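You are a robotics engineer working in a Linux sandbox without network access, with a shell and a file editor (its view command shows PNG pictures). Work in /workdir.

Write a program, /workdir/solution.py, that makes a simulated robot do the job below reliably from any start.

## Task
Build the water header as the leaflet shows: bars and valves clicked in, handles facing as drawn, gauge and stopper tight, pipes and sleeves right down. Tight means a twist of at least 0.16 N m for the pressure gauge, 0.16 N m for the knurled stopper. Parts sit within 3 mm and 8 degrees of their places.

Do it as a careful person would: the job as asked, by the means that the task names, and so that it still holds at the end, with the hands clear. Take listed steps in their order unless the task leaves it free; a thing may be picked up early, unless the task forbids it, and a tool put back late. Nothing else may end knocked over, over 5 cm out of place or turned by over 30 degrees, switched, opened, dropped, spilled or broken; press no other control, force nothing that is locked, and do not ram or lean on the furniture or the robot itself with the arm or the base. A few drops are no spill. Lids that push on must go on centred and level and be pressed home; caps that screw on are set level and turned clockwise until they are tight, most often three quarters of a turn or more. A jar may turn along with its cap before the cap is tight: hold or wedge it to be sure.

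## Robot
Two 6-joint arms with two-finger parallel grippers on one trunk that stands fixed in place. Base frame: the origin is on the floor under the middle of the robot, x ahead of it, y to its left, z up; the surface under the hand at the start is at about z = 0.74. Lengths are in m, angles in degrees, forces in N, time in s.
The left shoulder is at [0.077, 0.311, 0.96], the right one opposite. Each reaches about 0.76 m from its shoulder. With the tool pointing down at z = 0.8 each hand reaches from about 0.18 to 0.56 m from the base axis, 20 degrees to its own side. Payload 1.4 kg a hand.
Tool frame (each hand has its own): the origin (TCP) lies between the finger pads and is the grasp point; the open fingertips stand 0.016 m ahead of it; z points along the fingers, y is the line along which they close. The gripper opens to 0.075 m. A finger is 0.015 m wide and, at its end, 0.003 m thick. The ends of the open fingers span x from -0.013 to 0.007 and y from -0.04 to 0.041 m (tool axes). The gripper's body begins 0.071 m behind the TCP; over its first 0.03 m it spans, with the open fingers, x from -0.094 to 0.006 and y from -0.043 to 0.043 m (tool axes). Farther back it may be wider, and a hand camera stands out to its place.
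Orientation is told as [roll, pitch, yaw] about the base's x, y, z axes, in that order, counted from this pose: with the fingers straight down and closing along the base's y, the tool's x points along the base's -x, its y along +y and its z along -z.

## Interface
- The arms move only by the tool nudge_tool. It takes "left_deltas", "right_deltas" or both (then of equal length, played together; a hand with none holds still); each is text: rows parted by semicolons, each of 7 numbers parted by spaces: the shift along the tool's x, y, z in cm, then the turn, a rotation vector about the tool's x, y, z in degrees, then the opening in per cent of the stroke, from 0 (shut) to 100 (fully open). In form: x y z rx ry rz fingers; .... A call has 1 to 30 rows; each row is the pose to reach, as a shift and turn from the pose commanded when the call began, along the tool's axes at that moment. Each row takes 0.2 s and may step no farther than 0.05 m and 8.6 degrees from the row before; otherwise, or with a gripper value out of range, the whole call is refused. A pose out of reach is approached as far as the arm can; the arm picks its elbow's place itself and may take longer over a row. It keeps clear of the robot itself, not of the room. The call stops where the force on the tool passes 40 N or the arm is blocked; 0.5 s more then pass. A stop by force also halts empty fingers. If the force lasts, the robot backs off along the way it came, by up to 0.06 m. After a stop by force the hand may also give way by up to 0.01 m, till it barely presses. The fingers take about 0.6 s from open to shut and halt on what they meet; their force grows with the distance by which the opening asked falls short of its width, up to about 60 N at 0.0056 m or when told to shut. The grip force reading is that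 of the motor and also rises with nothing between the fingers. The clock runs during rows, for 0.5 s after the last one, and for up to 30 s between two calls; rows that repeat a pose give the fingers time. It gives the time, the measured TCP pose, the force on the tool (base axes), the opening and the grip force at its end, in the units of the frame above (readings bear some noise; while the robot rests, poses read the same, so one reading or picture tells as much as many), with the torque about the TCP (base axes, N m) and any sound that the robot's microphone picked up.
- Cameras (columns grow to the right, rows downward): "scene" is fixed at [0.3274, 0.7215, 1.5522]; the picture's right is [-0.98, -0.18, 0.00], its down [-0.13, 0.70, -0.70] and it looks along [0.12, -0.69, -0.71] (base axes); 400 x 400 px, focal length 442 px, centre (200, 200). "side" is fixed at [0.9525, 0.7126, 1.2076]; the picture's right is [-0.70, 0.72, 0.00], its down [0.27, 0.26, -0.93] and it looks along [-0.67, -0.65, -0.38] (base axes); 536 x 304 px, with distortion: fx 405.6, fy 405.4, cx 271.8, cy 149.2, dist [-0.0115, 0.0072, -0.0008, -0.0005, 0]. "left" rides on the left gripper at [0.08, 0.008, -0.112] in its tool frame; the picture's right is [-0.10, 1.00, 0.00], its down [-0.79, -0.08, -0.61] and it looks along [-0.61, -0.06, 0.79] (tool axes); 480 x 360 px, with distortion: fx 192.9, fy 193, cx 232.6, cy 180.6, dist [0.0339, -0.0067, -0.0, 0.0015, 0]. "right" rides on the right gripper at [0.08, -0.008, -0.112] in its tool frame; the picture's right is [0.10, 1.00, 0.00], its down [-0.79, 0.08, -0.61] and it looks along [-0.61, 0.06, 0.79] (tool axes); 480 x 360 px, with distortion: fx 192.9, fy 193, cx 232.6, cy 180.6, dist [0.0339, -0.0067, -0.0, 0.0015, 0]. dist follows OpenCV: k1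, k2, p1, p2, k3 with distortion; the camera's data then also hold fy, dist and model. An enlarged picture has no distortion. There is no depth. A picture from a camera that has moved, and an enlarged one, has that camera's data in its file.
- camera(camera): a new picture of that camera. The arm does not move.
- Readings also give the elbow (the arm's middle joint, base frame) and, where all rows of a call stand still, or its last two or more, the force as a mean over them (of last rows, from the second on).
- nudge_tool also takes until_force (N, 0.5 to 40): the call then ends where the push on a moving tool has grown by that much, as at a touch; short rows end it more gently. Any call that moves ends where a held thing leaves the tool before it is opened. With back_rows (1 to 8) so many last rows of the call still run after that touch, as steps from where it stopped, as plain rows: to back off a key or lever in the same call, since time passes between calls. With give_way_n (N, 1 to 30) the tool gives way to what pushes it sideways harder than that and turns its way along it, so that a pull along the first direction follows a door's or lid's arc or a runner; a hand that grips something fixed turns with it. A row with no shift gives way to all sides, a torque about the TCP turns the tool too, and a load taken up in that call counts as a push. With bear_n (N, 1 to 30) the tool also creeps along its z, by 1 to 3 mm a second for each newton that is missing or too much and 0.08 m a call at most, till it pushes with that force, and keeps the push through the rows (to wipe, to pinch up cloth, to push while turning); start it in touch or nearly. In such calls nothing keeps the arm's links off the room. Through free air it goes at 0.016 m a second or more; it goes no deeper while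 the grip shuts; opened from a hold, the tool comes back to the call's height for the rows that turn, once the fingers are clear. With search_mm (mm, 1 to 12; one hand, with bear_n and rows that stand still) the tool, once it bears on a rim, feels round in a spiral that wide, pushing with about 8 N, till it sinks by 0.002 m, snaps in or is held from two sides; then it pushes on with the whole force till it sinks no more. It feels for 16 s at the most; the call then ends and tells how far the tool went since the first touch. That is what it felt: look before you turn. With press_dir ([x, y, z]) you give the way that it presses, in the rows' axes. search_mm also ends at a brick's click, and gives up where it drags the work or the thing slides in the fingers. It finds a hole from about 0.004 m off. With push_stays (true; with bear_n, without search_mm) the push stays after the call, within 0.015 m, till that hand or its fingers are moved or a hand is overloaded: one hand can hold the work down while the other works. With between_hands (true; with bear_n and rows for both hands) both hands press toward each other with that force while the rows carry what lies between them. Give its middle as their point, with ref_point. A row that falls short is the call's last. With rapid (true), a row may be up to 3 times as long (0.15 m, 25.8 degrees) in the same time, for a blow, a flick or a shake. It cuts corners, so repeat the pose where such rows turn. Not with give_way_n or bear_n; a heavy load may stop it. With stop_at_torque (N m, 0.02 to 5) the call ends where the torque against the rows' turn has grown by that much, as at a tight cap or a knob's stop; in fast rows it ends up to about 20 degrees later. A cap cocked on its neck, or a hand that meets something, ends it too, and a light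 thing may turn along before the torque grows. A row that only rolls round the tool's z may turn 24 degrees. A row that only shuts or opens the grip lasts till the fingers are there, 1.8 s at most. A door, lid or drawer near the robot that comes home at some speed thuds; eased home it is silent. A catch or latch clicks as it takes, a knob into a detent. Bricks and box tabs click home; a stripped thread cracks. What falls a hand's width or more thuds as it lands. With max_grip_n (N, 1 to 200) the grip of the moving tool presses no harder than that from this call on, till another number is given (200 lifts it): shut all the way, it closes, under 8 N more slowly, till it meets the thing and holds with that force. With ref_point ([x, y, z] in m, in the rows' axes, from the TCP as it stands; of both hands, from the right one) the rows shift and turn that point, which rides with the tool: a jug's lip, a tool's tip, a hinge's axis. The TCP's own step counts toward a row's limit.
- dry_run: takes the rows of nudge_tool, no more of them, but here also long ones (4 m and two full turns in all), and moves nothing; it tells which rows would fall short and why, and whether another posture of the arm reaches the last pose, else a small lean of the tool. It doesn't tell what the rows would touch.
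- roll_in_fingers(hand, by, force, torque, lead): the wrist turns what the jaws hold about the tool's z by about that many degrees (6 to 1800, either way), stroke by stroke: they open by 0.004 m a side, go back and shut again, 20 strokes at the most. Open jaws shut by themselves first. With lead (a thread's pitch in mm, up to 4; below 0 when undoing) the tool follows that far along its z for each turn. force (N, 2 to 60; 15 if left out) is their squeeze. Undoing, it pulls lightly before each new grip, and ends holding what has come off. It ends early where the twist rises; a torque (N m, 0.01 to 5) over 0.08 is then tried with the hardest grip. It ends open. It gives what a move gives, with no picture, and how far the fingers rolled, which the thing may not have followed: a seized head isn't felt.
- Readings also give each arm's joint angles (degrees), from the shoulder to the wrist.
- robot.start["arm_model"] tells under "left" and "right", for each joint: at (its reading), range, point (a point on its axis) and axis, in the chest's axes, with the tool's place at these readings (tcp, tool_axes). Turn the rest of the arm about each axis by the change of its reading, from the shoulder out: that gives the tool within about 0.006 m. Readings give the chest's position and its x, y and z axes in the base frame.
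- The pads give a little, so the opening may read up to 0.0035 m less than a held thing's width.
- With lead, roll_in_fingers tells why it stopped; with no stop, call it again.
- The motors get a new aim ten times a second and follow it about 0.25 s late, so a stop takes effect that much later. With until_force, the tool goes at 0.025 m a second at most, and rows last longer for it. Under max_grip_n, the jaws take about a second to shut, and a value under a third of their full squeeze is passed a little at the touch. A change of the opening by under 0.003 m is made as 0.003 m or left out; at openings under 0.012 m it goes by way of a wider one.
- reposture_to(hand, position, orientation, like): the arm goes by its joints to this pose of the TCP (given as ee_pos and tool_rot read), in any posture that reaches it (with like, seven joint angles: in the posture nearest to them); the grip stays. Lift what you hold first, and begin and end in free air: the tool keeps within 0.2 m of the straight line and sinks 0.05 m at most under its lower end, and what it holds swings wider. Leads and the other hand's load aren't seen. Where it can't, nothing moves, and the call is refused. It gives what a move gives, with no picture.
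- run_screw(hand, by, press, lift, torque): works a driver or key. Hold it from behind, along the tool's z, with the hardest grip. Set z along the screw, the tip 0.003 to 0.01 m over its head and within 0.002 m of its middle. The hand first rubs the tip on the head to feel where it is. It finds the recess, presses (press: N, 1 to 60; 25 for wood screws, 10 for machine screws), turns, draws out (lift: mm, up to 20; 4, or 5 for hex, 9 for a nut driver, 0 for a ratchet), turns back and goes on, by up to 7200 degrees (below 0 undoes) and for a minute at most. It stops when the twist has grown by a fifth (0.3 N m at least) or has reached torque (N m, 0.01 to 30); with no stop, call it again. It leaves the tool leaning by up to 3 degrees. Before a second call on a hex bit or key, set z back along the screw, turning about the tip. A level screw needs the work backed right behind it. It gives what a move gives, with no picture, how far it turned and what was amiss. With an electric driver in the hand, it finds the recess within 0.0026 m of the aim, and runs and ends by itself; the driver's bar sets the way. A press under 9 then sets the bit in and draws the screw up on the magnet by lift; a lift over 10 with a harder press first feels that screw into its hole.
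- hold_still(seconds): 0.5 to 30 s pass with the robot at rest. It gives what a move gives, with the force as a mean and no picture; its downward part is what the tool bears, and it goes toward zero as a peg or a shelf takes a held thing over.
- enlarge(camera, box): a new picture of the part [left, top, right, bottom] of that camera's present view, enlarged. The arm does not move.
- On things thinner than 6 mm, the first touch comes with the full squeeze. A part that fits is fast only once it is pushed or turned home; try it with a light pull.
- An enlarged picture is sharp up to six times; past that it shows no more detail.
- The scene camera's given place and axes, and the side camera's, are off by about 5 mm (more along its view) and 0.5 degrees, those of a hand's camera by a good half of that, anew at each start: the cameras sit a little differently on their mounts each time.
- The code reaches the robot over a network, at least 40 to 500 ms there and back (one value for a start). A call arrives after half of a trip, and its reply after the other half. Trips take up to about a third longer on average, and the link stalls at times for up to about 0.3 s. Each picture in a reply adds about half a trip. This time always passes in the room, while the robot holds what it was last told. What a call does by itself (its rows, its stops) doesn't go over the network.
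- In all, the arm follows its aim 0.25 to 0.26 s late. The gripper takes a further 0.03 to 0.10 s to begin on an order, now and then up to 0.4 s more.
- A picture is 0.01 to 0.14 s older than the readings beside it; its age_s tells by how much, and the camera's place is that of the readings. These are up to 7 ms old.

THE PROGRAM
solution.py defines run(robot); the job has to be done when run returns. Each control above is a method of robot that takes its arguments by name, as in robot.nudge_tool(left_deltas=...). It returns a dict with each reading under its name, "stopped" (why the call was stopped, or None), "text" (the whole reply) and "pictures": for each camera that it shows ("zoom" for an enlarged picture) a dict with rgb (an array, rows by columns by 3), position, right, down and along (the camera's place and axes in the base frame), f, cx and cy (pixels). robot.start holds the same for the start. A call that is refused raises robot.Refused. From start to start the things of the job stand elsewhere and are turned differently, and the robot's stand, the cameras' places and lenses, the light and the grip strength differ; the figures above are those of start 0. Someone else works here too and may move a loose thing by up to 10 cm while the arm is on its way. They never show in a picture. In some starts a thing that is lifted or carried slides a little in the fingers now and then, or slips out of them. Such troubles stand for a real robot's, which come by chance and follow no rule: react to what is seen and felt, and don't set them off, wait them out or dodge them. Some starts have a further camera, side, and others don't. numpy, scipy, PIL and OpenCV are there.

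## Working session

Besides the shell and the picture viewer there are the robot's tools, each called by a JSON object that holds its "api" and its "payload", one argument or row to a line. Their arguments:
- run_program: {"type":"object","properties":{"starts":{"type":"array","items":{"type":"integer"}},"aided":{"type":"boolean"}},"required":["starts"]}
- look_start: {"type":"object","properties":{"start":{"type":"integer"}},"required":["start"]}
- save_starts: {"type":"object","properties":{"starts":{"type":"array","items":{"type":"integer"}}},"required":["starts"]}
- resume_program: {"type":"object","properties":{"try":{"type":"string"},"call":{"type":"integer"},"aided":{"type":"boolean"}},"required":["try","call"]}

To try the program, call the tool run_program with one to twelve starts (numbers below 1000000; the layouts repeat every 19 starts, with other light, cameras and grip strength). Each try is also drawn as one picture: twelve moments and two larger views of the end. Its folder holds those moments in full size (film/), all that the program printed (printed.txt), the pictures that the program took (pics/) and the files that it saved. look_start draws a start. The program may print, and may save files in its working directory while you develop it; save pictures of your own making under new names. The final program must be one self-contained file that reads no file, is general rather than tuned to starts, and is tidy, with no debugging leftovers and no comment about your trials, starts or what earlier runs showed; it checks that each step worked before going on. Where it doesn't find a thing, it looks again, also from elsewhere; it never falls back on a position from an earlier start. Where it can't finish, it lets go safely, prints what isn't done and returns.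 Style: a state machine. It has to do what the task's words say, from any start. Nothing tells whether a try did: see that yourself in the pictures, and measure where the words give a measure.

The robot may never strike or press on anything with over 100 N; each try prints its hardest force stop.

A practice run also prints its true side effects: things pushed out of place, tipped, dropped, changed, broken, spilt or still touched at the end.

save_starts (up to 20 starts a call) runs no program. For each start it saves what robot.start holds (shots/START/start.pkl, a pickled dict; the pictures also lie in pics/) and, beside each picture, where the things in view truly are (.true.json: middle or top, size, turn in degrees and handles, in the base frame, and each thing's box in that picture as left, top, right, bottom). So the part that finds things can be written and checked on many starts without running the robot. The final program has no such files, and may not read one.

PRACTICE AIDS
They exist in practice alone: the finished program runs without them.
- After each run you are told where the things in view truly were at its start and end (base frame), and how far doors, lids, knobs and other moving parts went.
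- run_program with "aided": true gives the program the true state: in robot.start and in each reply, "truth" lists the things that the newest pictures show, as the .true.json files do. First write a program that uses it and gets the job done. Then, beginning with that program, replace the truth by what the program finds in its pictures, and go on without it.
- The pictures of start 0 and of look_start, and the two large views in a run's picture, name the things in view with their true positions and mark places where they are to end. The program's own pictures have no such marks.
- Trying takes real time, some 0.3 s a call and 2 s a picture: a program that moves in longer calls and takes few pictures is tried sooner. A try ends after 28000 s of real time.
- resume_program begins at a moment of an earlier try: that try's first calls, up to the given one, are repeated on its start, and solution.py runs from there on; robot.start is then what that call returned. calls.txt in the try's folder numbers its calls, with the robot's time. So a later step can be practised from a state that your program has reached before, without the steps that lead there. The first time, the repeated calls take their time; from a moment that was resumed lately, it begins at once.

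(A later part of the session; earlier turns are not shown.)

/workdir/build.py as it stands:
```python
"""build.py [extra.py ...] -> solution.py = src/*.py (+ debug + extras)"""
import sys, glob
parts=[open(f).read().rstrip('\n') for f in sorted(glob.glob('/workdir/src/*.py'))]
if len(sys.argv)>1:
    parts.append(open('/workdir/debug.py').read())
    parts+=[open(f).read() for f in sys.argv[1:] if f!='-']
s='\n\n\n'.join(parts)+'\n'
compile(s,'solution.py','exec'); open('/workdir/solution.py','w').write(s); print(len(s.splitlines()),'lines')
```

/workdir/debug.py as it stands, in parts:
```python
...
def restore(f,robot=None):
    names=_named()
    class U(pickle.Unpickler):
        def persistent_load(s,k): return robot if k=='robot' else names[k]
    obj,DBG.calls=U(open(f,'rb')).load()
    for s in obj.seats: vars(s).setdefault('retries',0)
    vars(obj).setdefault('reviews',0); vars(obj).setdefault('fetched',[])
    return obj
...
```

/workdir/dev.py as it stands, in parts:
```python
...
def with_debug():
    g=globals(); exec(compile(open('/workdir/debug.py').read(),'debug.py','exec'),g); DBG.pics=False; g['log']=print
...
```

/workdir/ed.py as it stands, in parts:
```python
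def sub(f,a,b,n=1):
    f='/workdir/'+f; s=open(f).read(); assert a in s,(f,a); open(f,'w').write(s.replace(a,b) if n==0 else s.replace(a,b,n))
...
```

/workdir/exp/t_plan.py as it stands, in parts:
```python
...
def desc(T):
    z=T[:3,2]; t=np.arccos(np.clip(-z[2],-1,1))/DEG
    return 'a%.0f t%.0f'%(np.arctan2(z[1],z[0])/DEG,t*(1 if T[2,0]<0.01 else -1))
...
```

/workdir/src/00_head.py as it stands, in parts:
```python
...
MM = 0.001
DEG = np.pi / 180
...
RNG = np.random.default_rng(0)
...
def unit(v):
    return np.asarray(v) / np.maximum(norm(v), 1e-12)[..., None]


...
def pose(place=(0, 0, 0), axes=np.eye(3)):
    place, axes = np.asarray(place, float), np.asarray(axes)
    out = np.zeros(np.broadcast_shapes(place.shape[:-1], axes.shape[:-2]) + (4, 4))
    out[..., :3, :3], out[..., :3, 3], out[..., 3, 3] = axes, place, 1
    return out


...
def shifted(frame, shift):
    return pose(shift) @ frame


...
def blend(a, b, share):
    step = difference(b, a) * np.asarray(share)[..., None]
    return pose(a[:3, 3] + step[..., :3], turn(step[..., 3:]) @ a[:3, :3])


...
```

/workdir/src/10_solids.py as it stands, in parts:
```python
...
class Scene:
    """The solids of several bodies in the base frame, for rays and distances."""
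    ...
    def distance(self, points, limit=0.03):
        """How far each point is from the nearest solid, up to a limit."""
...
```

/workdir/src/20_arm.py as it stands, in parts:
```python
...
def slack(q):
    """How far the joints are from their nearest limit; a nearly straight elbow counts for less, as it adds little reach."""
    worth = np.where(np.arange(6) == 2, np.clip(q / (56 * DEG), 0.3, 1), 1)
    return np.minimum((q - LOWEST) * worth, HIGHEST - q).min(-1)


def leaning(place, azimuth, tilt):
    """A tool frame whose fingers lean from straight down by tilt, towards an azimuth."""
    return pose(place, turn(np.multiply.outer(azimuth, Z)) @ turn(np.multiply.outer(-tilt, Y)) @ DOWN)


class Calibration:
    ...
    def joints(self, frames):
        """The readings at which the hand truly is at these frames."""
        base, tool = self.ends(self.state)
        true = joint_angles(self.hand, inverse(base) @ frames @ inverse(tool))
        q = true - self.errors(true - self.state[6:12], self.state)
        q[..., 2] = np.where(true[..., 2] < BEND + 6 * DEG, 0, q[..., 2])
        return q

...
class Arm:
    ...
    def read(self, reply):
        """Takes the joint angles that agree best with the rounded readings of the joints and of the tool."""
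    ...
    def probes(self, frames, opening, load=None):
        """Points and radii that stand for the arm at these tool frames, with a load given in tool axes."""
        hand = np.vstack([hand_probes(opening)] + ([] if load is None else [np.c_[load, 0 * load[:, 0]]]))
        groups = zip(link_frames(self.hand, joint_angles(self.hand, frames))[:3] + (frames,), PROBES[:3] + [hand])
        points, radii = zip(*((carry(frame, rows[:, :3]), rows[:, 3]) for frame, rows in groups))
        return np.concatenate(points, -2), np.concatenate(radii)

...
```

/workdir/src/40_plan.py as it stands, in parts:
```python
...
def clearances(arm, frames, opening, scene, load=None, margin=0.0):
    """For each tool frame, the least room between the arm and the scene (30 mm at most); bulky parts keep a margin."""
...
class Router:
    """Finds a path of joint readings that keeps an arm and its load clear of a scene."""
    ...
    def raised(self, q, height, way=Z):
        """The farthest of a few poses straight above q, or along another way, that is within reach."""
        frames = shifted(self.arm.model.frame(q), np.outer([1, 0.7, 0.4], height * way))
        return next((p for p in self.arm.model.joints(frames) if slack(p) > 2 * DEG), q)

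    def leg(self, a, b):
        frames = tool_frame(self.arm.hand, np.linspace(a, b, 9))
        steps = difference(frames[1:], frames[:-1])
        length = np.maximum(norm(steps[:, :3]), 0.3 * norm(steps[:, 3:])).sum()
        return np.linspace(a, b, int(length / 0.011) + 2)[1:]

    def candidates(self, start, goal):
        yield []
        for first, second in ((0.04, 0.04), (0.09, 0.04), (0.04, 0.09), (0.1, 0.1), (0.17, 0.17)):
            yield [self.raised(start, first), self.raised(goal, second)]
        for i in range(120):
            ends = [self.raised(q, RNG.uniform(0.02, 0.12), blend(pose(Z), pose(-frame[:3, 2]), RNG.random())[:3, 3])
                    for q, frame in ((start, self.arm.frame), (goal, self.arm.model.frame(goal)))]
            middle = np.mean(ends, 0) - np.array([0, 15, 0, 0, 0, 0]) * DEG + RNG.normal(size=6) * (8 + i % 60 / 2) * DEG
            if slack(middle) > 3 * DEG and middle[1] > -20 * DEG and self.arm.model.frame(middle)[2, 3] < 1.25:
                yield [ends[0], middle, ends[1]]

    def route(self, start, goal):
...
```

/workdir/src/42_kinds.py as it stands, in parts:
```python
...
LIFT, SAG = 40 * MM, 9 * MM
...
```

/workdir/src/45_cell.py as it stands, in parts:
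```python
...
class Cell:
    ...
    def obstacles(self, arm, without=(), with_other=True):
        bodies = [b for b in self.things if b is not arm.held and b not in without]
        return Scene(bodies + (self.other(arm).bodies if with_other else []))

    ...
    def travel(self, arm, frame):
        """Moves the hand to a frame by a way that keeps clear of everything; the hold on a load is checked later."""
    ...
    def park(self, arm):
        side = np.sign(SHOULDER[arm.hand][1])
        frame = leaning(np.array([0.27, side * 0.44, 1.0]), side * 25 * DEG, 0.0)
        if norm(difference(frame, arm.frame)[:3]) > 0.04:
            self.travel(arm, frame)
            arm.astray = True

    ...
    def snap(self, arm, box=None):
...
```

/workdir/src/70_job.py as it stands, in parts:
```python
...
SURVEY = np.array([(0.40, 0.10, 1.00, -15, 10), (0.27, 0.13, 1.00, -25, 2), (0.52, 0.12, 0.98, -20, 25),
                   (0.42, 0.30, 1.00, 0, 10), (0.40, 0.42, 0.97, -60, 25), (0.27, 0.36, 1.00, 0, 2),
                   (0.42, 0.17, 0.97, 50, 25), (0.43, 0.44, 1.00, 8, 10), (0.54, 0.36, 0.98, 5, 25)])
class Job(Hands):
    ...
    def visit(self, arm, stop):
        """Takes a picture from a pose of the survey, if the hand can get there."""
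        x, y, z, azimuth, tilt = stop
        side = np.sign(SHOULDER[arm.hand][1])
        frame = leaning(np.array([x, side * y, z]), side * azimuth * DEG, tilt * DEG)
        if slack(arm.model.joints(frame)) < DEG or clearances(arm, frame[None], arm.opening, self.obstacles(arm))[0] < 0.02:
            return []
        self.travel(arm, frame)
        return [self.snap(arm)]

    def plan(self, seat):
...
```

```bash
cd /workdir; cat src/60_skills.py
```

```text
# ---------------------------------------------------------------- handling parts

class Hands(Chart):
    """Takes parts, sets them down, and fits them into their seats."""

    HOVER = 11 * MM
    TIGHT = 0.22

    def track(self, arms, part, points, spreads, carriers=()):
        """Finds a part anew in enlarged pictures; it is sought farther afield if it or what it sits on doesn't show well."""
        views, frame = [self.zoom(arm, points) for arm in arms], part.frame
        holder = next((arm for arm in arms if arm.held is part), None)
        for scale, searches in ((1, 1), (3, 2)):
            part.loosen(*np.multiply(spreads, scale))
            for carrier in carriers:
                carrier.loosen(*np.multiply((0.1, 0.02, 0.1, 0.02), scale ** 2))
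            self.fit(views, searches, looseness=0.3 * scale)
            if holder and spreads[1] * scale > 0.5 and self.has_slid(holder, views):
                part.loosen(1, 1, 1, 1)
                self.fit(views)
            if min(body.support for body in (part, *carriers)) > 0.48:
                break
        if part.support < 0.3:
            part.frame = frame
            if holder:
                holder.hold(part)
            raise Setback("the %s doesn't show where it should" % part.name)

    def has_slid(self, arm, views):
        """Whether views show a held part clearly better after a slide or a swing between the pads; if so, it is put there."""
        part, stills = arm.held, [view.still() for view in views]
        for still in stills:
            still.hidden = np.zeros_like(still.hidden)
        cov = turned_doubt(np.diag(np.array([4 * MM, MM, 4 * MM, DEG, 5 * DEG, DEG]) ** 2), arm.frame[:3, :3]) + doubt(0, 7, 0, 0)
        slid = Body(part.name, part.shape, part.frame, cov)
        Fit(stills, [body for body in self.bodies if body is not part] + [slid], [slid]).run(2)
        moved = norm(carry(slid.frame, part.shape.hull) - carry(part.frame, part.shape.hull)).max()
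        if slid.support < part.support + 0.04 or moved < 2.5 * MM or slid.seen < 0.7 * part.seen:
            return False
        part.frame = slid.frame
        arm.hold(part)
        return True

    def post(self, arm, point, through, eyes=(), span=(0.17, 0.42), ghosts=()):
        """Has a hand's camera look at a point, from another side than some eyes."""
        for frame in islice(self.viewpoints(arm, point, through, eyes, span, ghosts), 0, 24, 3):
            with suppress(Setback):
                self.travel(arm, frame)
                return self.look(arm, 2)
        raise Setback("the %s hand finds no place to look from" % arm.hand)

    def inspect(self, part):
        """Looks at a doubtful part from close by, and finds anew what lies there."""
        arm, point, views, eyes = self.arms[int(part.middle[1] < 0)], part.middle, [], []
        self.park(self.other(arm))
        self.things.remove(part)
        self.things.append(Body("unknown", UNKNOWN, pose(point)))
        for _ in range(3):
            with suppress(Setback):
                views.append(self.post(arm, point, self.things[-1:], eyes, (0.15, 0.26)))
                views.append(self.zoom(arm, self.things[-1].surround(25 * MM)))
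                eyes.append(arm.eye)
        self.things.pop()
        known = len(self.things)
        self.find_parts(views, point[:2] + [[-0.05], [0.05]])
        for body in self.things[known:]:
            body.inspected = True
        self.views += views

    # ---- taking and leaving

    def check_hold(self, move):
        if move.arm.width < move.width - 6 * MM:
            move.arm.let_go()
            raise Setback("the %s has slipped from the hand" % move.part.name)

    def check_grasp(self, move, above):
        """Makes sure that a part, as it now lies in the fingers, can be brought to a frame and on to the end of its move."""
        self.check_hold(move)
        arm, frames = move.arm, np.array([above, move.end]) @ move.arm.grasp
        room = clearances(arm, frames[1:], move.width, self.obstacles(arm, with_other=False))[0]
        if slack(arm.model.joints(frames)).min() < 0 or room < -3 * MM:
            raise Setback("the %s has slid too far in the fingers" % move.part.name)

    def lane(self, move, frame):
        """The shift that takes the hand from a grip at a frame clear of the part, and the opening for it.

        Both are chosen to leave the fingers the most room; the upright way comes first, as the arm errs most in height.
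        """
        scene, alone, options = Scene(self.things), Scene([move.part]), []
        ahead = unit(np.cross(frame[:3, 1], Z))
        for way in unit(np.array([Z, Z + 0.3 * ahead, Z - 0.3 * ahead, Z - frame[:3, 2], -frame[:3, 2]])):
            shifts = np.outer(np.arange(15) * 5 * MM, way)
            frames = shifted(frame, shifts)
            reach = max(np.argmin(np.r_[slack(move.arm.model.joints(frames)) > 2 * DEG, False]) - 1, 3)
            clear = alone.distance(carry(frames, hand_probes(0)[:, :3])).min(1)
            last = min(reach, 7 + np.argmax(np.r_[clear[7:] > 10 * MM, True]))
            for opening in np.minimum(move.opening + np.array([0, 6, 13]) * MM, STROKE):
                probes = hand_probes(opening)
                gaps = scene.distance(carry(frames[:last + 1], probes[:, :3]), 0.06) - probes[:, 3]
                cost = np.log(np.exp(-gaps[1:] / (2 * MM)).sum() + 2) + 0.6 * angle_between(way, Z) + 15 * opening
                options.append((cost + 2 * np.clip(1 - clear[last] / (10 * MM), 0, 1), shifts[last], opening))
        return min(options, key=lambda option: option[0])[1:]

    def approach(self, move):
        """Brings the open fingers round a part."""
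        arm, part = move.arm, move.part
        part.put(move.start)
        shift, opening = self.lane(move, part.frame @ move.grip)
        self.grip(arm, opening)
        self.travel(arm, shifted(part.frame @ move.grip, shift))
        for body in self.furniture.values():
            body.loosen(2, 0.01, 0.01, 0.7)
        lean = 0.7 if part.frame[2, 2] > 0.99 else 2
        part.loosen(3, 0.7, lean, 3)
        self.look(arm, 2)
        bias = np.zeros(3)
        for _ in range(3):
            self.track([arm], part, part.surround(12 * MM), (1, 0.3, lean / 2, 1))
            if norm(difference(part.frame, move.start)[:3]) > 15 * MM:
                raise Setback("the %s has moved" % part.name)
            miss = self.close_in(move, shift, bias)
            if norm(difference(part.frame @ move.grip, arm.frame)[:3]) < 4.5 * MM:
                return
            bias = bias + 0.7 * np.clip(miss, -5 * MM, 5 * MM) * [1, 1, 0]
            self.glide(arm, shifted(arm.frame, shift))
        raise Setback("the fingers don't get round the %s" % part.name)

    def close_in(self, move, shift, bias):
        """Takes the open hand down its lane, with a bias, and steers it to the grip; gives by how much it missed the lane."""
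        arm, part = move.arm, move.part
        goal = shifted(part.frame @ move.grip, bias)
        if norm(np.cross(difference(goal, arm.frame)[:3], unit(shift))) > 5 * MM:
            self.glide(arm, shifted(goal, shift), step=5 * MM)
        self.glide(arm, shifted(goal, 0.8 * shift), goal, step=7 * MM, free=False)
        self.track([arm], part, part.surround(12 * MM), (0.5, 0.2, 0.3, 0.5))
        miss = difference(part.frame @ move.grip, arm.frame)[:3]
        if miss[2] > -16 * MM:
            self.steer(arm, pose(), part.frame @ move.grip, np.array([0.7, 0.7, 1, 0.01, 0.01, 0.01]), 1.2 * MM)
        return miss - shift * miss[2] / shift[2]

    def clasp(self, move, squeeze):
        """Shuts the fingers on a part, which centres it between the pads."""
        arm, part = move.arm, move.part
        self.grip(arm, 0, squeeze)
        self.command(arm, [arm.sent])
        if not -5 * MM < arm.width - move.width < (11 if move.rough else 2) * MM:
            self.release(move)
            raise Setback("the fingers didn't close on the %s as they should" % part.name)
        offset = difference(inverse(part.frame @ move.grip) @ arm.frame, pose())
        part.put(arm.frame @ inverse(move.grip @ twist_pose(offset * [1, 0, 1, 0, 1, 0])))
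        arm.hold(part)
        part.cov = doubt(0.7, 0.7, 1, 1)

    def lift(self, move):
        arm, part = move.arm, move.part
        arm.weight = KINDS[part.name].weight
        self.glide(arm, shifted(arm.frame, 14 * MM * Z), shifted(arm.frame, LIFT * Z), step=8 * MM)
        self.check_hold(move)
        if not move.rough:
            self.track([arm], part, part.surround(18 * MM), (1, 1, 1.5, 1.5))

    def unclasp(self, arm, opening):
        arm.let_go()
        self.relax(arm)
        self.grip(arm, opening)

    def release(self, move):
        shift, opening = self.lane(move, move.arm.frame)
        self.unclasp(move.arm, opening)
        self.glide(move.arm, shifted(move.arm.frame, shift), step=9 * MM)

    def carry_to(self, move, frame):
        """Brings a held part to a frame, and sees how it lies in the fingers there."""
        arm, part = move.arm, move.part
        self.check_grasp(move, frame)
        self.travel(arm, frame @ arm.grasp)
        self.check_hold(move)
        part.loosen(1, 1, 1.5, 1.5)
        self.look(arm)
        self.track([arm], part, part.surround(18 * MM), (0.7, 0.7, 1, 1))

    def lower(self, move, frame):
        """Lowers a held part onto the bench at a frame, and leaves it there."""
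        arm = move.arm
        self.glide(arm, shifted(frame, 8 * MM * Z) @ arm.grasp)
        arm.weight = 0
        self.glide(arm, shifted(frame, -5 * MM * Z) @ arm.grasp, step=4 * MM, free=False)
        self.release(move)

    def lay_down(self, move):
        """Puts a part on the bench without a look at how it lies in the fingers."""
        self.travel(move.arm, shifted(move.end, LIFT * Z) @ move.arm.grasp)
        self.lower(move, move.end)

    def set_down(self, move):
        part = move.part
        self.carry_to(move, shifted(move.end, LIFT * Z))
        self.check_grasp(move, shifted(move.end, 8 * MM * Z))
        self.lower(move, move.end)
        part.put(shifted(move.stand, (part.frame - move.end)[:3, 3] * [1, 1, 0]))
        part.cov = doubt(4, 0.3, 0.5 if move.stand[2, 2] > 0.9 else 3, 4)
        self.look(move.arm, 2)
        self.track([move.arm], part, part.surround(20 * MM), (1, 0.1, 0.2, 1))
        part.inspected = part.support > 0.55

    # ---- seats

    @staticmethod
    def scope(seat, part):
        """The points that a picture should hold while a part goes into its seat."""
        if part.shape.size > 0.05:
            return part.surround(10 * MM)
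        return np.vstack([carry(seat.sunk(0), 0.025 * np.vstack([np.eye(3), -np.eye(3)])), part.middle])

    def post_watcher(self, move, seat, anew=False):
        """Has the free hand's camera look at a seat from the side; if anew, from another one than before."""
        arm, part = move.arm, move.part
        ghosts = arm.ghosts(seat.target(part, min(seat.fitting.depth, 0.02)) @ arm.grasp)
        eyes = [arm.eye] + [self.other(arm).eye] * anew
        self.post(self.other(arm), seat.sunk(0)[:3, 3], (part, seat.carrier), eyes, ghosts=ghosts)
        self.watch(seat, part, (1, 1, 1, 1))

    def watch(self, seat, part, spreads=(0.3, 0.3, 0.3, 0.2)):
        if seat.fitting in (BARB, SLIDE):
            seat.carrier.rock(seat.pivot, 0.4 * spreads[2])
        self.track(self.arms, part, self.scope(seat, part), spreads, [seat.carrier])

    def hover(self, arm, seat):
        """Glides down to where the shoulder alone should take a held part into the mouth of its seat."""
        q = arm.model.joints(seat.target(arm.held, 0) @ arm.grasp)
        q[1] += self.HOVER / arm.levers(q, inverse(arm.grasp)[:3, 3])[1, 2]
        if seat.depth(arm.held) > -0.02:
            self.glide(arm, shifted(arm.frame, (seat.depth(arm.held) + 0.03) * Z), step=7 * MM)
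        self.glide(arm, arm.model.frame(q), step=6 * MM)
        self.watch(seat, arm.held, (0.7, 0.7, 1, 0.5))

    def line_up(self, arm, seat, bias):
        """Steers a held part until lowering the shoulder will take it into the mouth of its seat, with a bias."""
        part, fitting = arm.held, seat.fitting
        for _ in range(7):
            if seat.entered(part):
                return
            if norm(arm.miss(inverse(arm.grasp), seat.target(part, 0), True)[0][:2]) > 7 * MM:
                self.hover(arm, seat)
            target = shifted(seat.target(part, 0), bias)
            if self.steer(arm, inverse(arm.grasp), target, np.r_[1, 1, 1, fitting.levers], fitting.play, True):
                return
            self.watch(seat, part)

    def sink(self, arm, seat):
        """Lowers a held part by the shoulder until it is in the mouth of its seat or on the rim."""
        for _ in range(0 if seat.entered(arm.held) else 3):
            self.swing(arm, max(arm.miss(inverse(arm.grasp), seat.target(arm.held, 8 * MM), True)[2], 1.7 * DEG))
            if seat.depth(arm.held) > -1.5 * MM:
                break
        self.watch(seat, arm.held, (0.5, 1, 1, 0.5))

    def enter(self, move, seat):
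        """Takes a held part into the mouth of its seat; where it lands on the rim tells where to aim next."""
        arm, part, fitting, misses = move.arm, move.part, seat.fitting, [np.zeros(3)]
        seat.carrier.loosen(0.4, 0.3, 0.7, 0.2)
        self.carry_to(move, seat.sunk(-0.03) @ spun(seat.spin(move.end)))
        seat.tried = True
        for attempt in range(12):
            arm.weight = KINDS[part.name].weight
            if attempt % 3 == 0:
                self.post_watcher(move, seat, attempt > 0)
            self.check_grasp(move, seat.sunk(-self.HOVER) @ spun(seat.spin(move.end)))
            if attempt % 3 == 0 or seat.depth(part) > 3 * MM:
                self.hover(arm, seat)
            bias = (attempt > 3) * 0.7 * fitting.play * turn(2.4 * attempt * Z)[0] - np.mean(misses, 0)
            self.line_up(arm, seat, bias)
            self.sink(arm, seat)
            miss = difference(part.frame, seat.sunk(0))[:3] - bias
            misses.append(np.clip(miss, -2 * fitting.play, 2 * fitting.play) * [1, 1, 0])
            if fitting.pushes and not seat.entered(part) and seat.aside(part) < fitting.play + 0.7 * MM:
                self.push(arm, seat, 8 * MM, fitting.pushes[min(attempt, 1)])
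            if seat.entered(part) or self.clicks > 0:
                return
        raise Setback("the %s doesn't go into its seat" % part.name)

    def push(self, arm, seat, depth, force):
        """Pushes a held part toward a depth in its seat; a bar is kept against the tall end of its clips."""
        arm.weight = 0
        self.shove(arm, seat.target(arm.held, depth) @ arm.grasp, force, seat.home[:3, 1] if seat.fitting is CLIP else None)
        self.watch(seat, arm.held, (0.7, 2, 1, 0.5))

    def press_home(self, move, seat):
        """Pushes harder and harder until a part is home, or the arm can do no more."""
        pushes = seat.fitting.pushes
        for force in pushes:
            self.push(move.arm, seat, seat.fitting.depth, force)
            seat.fast |= self.clicks > 0
            if self.stopped or (seat.fast and seat.filled and (self.clicks or force > pushes[0])):
                break

    def seat_pipe(self, move, seat):
        """Pushes a pipe down; if it jams on the barb it is drawn off again, and else it is stood upright."""
        self.press_home(move, seat)
        if seat.depth(move.part) > 12 * MM:
            self.right_up(move.arm, seat)
        else:
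            self.glide(move.arm, shifted(move.arm.frame, 35 * MM * Z), step=5 * MM)
            seat.vacate()

    def right_up(self, arm, seat):
        """Draws the middle of a pipe over its valve's port, a little harder each time that it doesn't follow."""
        point, strain = carry(inverse(arm.grasp), seat.part.shape.middle), np.zeros(6)
        levers, rest = arm.levers(arm.q, point), arm.rest()
        give = levers.T @ (levers / STIFFNESS[:, None])
        for _ in range(6):
            if norm(seat.overhang) < 1.3 * MM:
                break
            strain = strain - arm.strain(arm.q, np.linalg.solve(give, seat.overhang), point)
            self.strive(arm, np.array([rest + strain + DRAG * np.clip(strain / (0.3 * DEG), -1, 1)] * 3))
            self.watch(seat, seat.part, (0.7, 0.3, 1.5, 0.3))

    def slide_on(self, move, seat):
        """Takes a loose ring well onto its pipe, from where it slides down by itself."""
        arm, part = move.arm, move.part
        self.glide(arm, shifted(arm.frame, -max(15 * MM - seat.depth(part), 4 * MM) * Z), step=4 * MM, free=False)

    def sweep(self, move, seat):
        """The least and the most spin about a seat's axis that the hand can reach from where it is."""
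        arm, angles = move.arm, np.arange(-20, 21) * 6 * DEG
        frames = turned(self.centred(move, seat), np.outer(angles, seat.home[:3, 2]), seat.home[:3, 3])
        room = clearances(arm, frames, move.opening, self.obstacles(arm, [move.part]), margin=SAG)
        free = slack(arm.model.joints(frames))
        blocked = np.nonzero((free < min(12 * DEG, free[20])) | (room < min(6 * MM, room[20] - MM)))[0]
        ends = np.max(blocked[blocked < 20] + 1, initial=0), np.min(blocked[blocked > 20] - 1, initial=40)
        return angles[list(ends)] + self.hand_spin(move, seat, arm.frame)

    def centred(self, move, seat):
        """The frame in which the hand, at its present spin, rightly grips a part that is nearly down."""
        return seat.sunk(seat.fitting.depth - 1.5 * MM) @ spun(self.hand_spin(move, seat, move.arm.frame)) @ move.grip

    def circle_to(self, move, seat, spin, frame, force):
        """Takes the hand round a seat's axis to a spin, as if it began at a frame, and pushes down on the way."""
        arm = move.arm
        angle = spin - self.hand_spin(move, seat, frame)
        angles = np.linspace(0, angle, int(abs(angle) / (6.5 * DEG)) + 2)[1:]
        path = arm.model.joints(turned(frame, np.outer(angles, seat.home[:3, 2]), seat.home[:3, 3]))
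        aims = arm.aims(path) + arm.strain(path, -force * Z, np.zeros(3))
        self.strive(arm, np.vstack([aims, aims[-1]]))
        if self.stopped:
            raise Setback("the hand was stopped while it turned the %s" % move.part.name)

    @staticmethod
    def hand_spin(move, seat, frame):
        """The spin of a hand's frame about a seat, counted near to the one at which the move ends."""
        planned = seat.spin(move.end)
        return planned + wrap(seat.spin(frame @ inverse(move.grip)) - planned)

    def stroke(self, move, seat, start, end, squeeze):
        """Goes open to one spin, shuts with a force if there is one and turns to another; gives the twist felt there."""
        arm = move.arm
        self.circle_to(move, seat, start, self.centred(move, seat), 0)
        if squeeze:
            self.steer(arm, pose(), self.centred(move, seat), np.array([1, 1, 0.8, 0.01, 0.01, 0.01]), 2.8 * MM, taps=3)
            self.grip(arm, 0, squeeze)
            if arm.width < move.width - 6 * MM:
                raise Setback("the %s is no longer between the fingers" % move.part.name)
        self.circle_to(move, seat, end, self.centred(move, seat), 3 * bool(squeeze))
        twist = arm.torque[2]
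        if squeeze:
            self.unclasp(arm, move.opening)
        return twist

    def screw_home(self, move, seat):
        """Turns a part in with a grip that slips once it is down, and then with harder ones until it is tight."""
        arm, part = move.arm, move.part
        self.park(self.other(arm))
        low, high = self.sweep(move, seat)
        if high - low < 25 * DEG:
            raise Setback("there is no room to turn the %s" % part.name)
        gentle = squeeze = 0.38 / move.width
        self.grip(arm, 0, 1.5 * gentle)
        self.circle_to(move, seat, low, arm.frame, 3)
        self.unclasp(arm, move.opening)
        part.frame, near = seat.target(part, seat.fitting.depth - 1.5 * MM), min(low + 36 * DEG, high)
        free, tight = [self.stroke(move, seat, near, low, 0) + 0.035] * 2, 0
        for count in range(int(5.5 * 2 * np.pi / (high - low)) + 12):
            if count % 4 == 0:
                part.cov = doubt(0.3, 1.5, 0.5, 1)
                self.fit([self.zoom(arm, part.surround(35 * MM))])
            twist = self.stroke(move, seat, high if squeeze == gentle else near, low, squeeze)
            excess = twist - np.median(free)
            tight = (tight + (excess > self.TIGHT)) * (excess > 0.07)
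            if tight == 2:
                seat.fast = True
                return
            free += [twist] * bool(excess < 0.05 and len(free) < 8)
            growth = np.interp(excess, (0.03, 0.07, 0.12, self.TIGHT, 0.3), (0.6, 1.25, 1.35, 1.1, 1))
            squeeze = squeeze * growth if squeeze * growth > 1.15 * gentle else gentle
            squeeze = min(squeeze, 3.3 * gentle)

    @staticmethod
    def allow_play(seat, angle):
        """Allows for a lean of the valve under a seat, with all that it carries up to there."""
        if seat.fitting in (BARB, SLIDE):
            for each in seat.chain[1:]:
                each.part.rock(seat.pivot, angle)

    def examine(self, seat):
        """Finds how a part that has been let go sits, from new sides if need be; tells whether it is in its seat."""
        part = seat.part
        spin, perched = spun(seat.spin(part.frame)), [seat.sunk(np.clip(seat.depth(part), 0, seat.fitting.depth - 3 * MM))]
        guesses = [frame @ spin for frame in [seat.home] + perched * (not seat.filled)] + [part.frame] * (not seat.entered(part))
        points = carry(np.array(guesses), part.shape.hull).reshape(-1, 3)
        for attempt in range(4):
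            if attempt:
                arm = self.arms[attempt % 2]
                self.post(arm, carry(guesses[0], part.shape.middle), (part, seat.carrier), [self.other(arm).eye])
            views, found = [self.zoom(arm, np.vstack([points + 12 * MM, points - 12 * MM])) for arm in self.arms], []
            for guess in guesses:
                part.frame, part.cov = guess, doubt(0.5, 1.5, 1.2, 3)
                self.allow_play(seat, 0.7)
                self.fit(views, 2)
                found.append((part.support * (part.seen > 0.06), part.frame, part.cov))
            support, part.frame, part.cov = max(found, key=lambda finding: finding[0])
            if support > 0.45 and (seat.entered(part) or attempt > 1):
                return seat.entered(part)
        return False
```

```bash
cd /workdir; cat > tmp/a.py <<'E'
exec(open('/workdir/dev.py').read()); with_debug()
j=restore('runs/049_start68/ck/0319_SET_DOWN.pkl')
m=j.move; a=m.arm
for G,n in ((m.grip,'planned'),(a.grasp,'actual')):
    fr=np.array([shifted(m.end,LIFT*Z),m.end])@G
    q=a.model.joints(fr); print(n,q/DEG,slack(q)/DEG,clearances(a,fr,m.width,j.obstacles(a,with_other=False))/MM, desc(fr[1]))
    pts,r=a.probes(fr[1:],m.width)
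    for b in j.obstacles(a,with_other=False).bodies:
        d=(Scene([b]).distance(pts,0.2)-r); 
        if d.min()<0.02: print('   ',b.name,'%.1f'%(d.min()/MM),pts[0,d.argmin()]/MM,r[d.argmin()])
E
python tmp/a.py
```

```text
planned [[-59.3   19.31 138.53 -20.13 -48.93 -40.67]
 [-59.41  28.52 139.48 -30.11 -49.   -40.8 ]] [36.47 35.52] [10.89  3.29] at [348.9  45.  783.3] az -0 tilt 60
    bench 7.2 [199.89  45.   771.19] 0.024
    trunk 3.3 [198.51  88.37 960.29] 0.045
actual [[-60.25  20.3  139.95 -24.65 -51.43 -39.47]
 [-60.36  29.88 140.6  -34.68 -51.5  -39.6 ]] [35.05 34.4 ] [11.71 -4.74] at [349.   45.  783.3] az 0 tilt 63
    bench 0.2 [200.71  44.95 764.2 ] 0.024
    trunk -4.7 [192.6   90.38 952.26] 0.045
```

```bash
cd /workdir; cat ed.py; cat > tmp/e.py <<'E'
from ed import *
sub('src/45_cell.py','leaning(np.array([0.27, side * 0.44, 1.0]), side * 25 * DEG, 0.0)','leaning(np.array([0.23, side * 0.42, 1.0]), side * 30 * DEG, 0.0)')
sub('src/40_plan.py','''        for i in range(120):
            ends = [self.raised(q, RNG.uniform(0.02, 0.12), blend(pose(Z), pose(-frame[:3, 2]), RNG.random())[:3, 3])
                    for q, frame in ((start, self.arm.frame), (goal, self.arm.model.frame(goal)))]
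''','''        for i in range(180):
            ends = [self.raised(q, RNG.uniform(0.02, 0.12), self.way_out(q, i >= 120)) for q in (start, goal)]
''')
sub('src/40_plan.py','''    def leg(self, a, b):''','''    def way_out(self, q, roomiest):
        """A way between upward and back along the fingers, or the roomiest of some ways to any side."""
        frame, share = self.arm.model.frame(q), RNG.random()
        if not roomiest:
            return share * Z - (1 - share) * frame[:3, 2]
        ways = unit(RNG.normal(size=(12, 3)))
        return ways[clearances(self.arm, shifted(frame, 12 * MM * ways), self.opening, self.scene, self.load).argmax()]

    def leg(self, a, b):''')
sub('src/70_job.py','''        if slack(arm.model.joints(frame)) < DEG or clearances(arm, frame[None], arm.opening, self.obstacles(arm))[0] < 0.02:
            return []
        self.travel(arm, frame)
        return [self.snap(arm)]
''','''        if slack(arm.model.joints(frame)) > DEG and clearances(arm, frame[None], arm.opening, self.obstacles(arm))[0] > 0.02:
            with suppress(Setback):
                self.travel(arm, frame)
                return [self.snap(arm)]
        return []
''')
E
PYTHONPATH=. python tmp/e.py; cat > tmp/a.py <<'E'
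exec(open('/workdir/dev.py').read()); with_debug()
for f in ['0055_RECOVER','0260_RECOVER','0371_RECOVER','0424_END']:
    j=restore('runs/049_start68/ck/%s.pkl'%f)
    a=j.arms[1]
    goals=[leaning(np.array([0.23, -0.42, 1.0]), -30 * DEG, 0.0),leaning(np.array([0.27, -0.44, 1.0]), -25 * DEG, 0.0)]+[leaning(np.array([x,-y,z]),-az*DEG,t*DEG) for x,y,z,az,t in SURVEY[[0,3,5,8]]]
    out=[]
    for g in goals:
        t=time.time(); p=Router(a,j.obstacles(a)).route(a.q,a.model.joints(g)); out.append('%s(%.1fs)'%(None if p is None else len(p),time.time()-t))
    print(f,desc(a.frame),out)
E
python tmp/a.py
```

```text
def sub(f,a,b,n=1):
    f='/workdir/'+f; s=open(f).read(); assert a in s,(f,a); open(f,'w').write(s.replace(a,b) if n==0 else s.replace(a,b,n))
def between(f,a,b,new):
    f='/workdir/'+f; s=open(f).read(); i=s.index(a); j=s.index(b,i+1) if b else len(s); open(f,'w').write(s[:i]+new+s[j:])
0055_RECOVER at [ 256.9 -423.9 1009.2] az 162 tilt 7 ['5(0.0s)', '4(0.0s)', '20(0.7s)', '17(0.4s)', '22(0.0s)', '18(1.0s)']
0260_RECOVER at [501.  -14.1 922.5] az 32 tilt 54 ['20(0.1s)', '21(1.5s)', '9(0.0s)', '10(0.0s)', '13(0.0s)', '11(0.0s)']
0371_RECOVER at [ 561.7 -387.3  983.4] az -0 tilt 26 ['18(0.2s)', '18(1.0s)', '11(0.0s)', '7(0.0s)', '9(0.0s)', '3(0.0s)']
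0424_END at [ 268.5 -439.9  998.5] az 145 tilt 0 ['3(0.0s)', '1(0.0s)', '17(0.9s)', '16(0.9s)', '21(0.1s)', '20(1.0s)']
```

```bash
cd /workdir; cat exp/r2.py; python build.py exp/r2.py; timeout 500 python exp/t_mock.py 11 2>&1 | tail -5; mkdir -p bak/050; cp src/*.py bak/050/; df -h /workdir | tail -1
```

```text
DBG.stop=lambda j: j.setbacks>=8 or time.time()-DBG.t0>5000
3164 lines
not done: sleeve
11 done 18 setbacks 0 sim 1551 real 91
/dev/vda        252G   10G   72G  13% /
```

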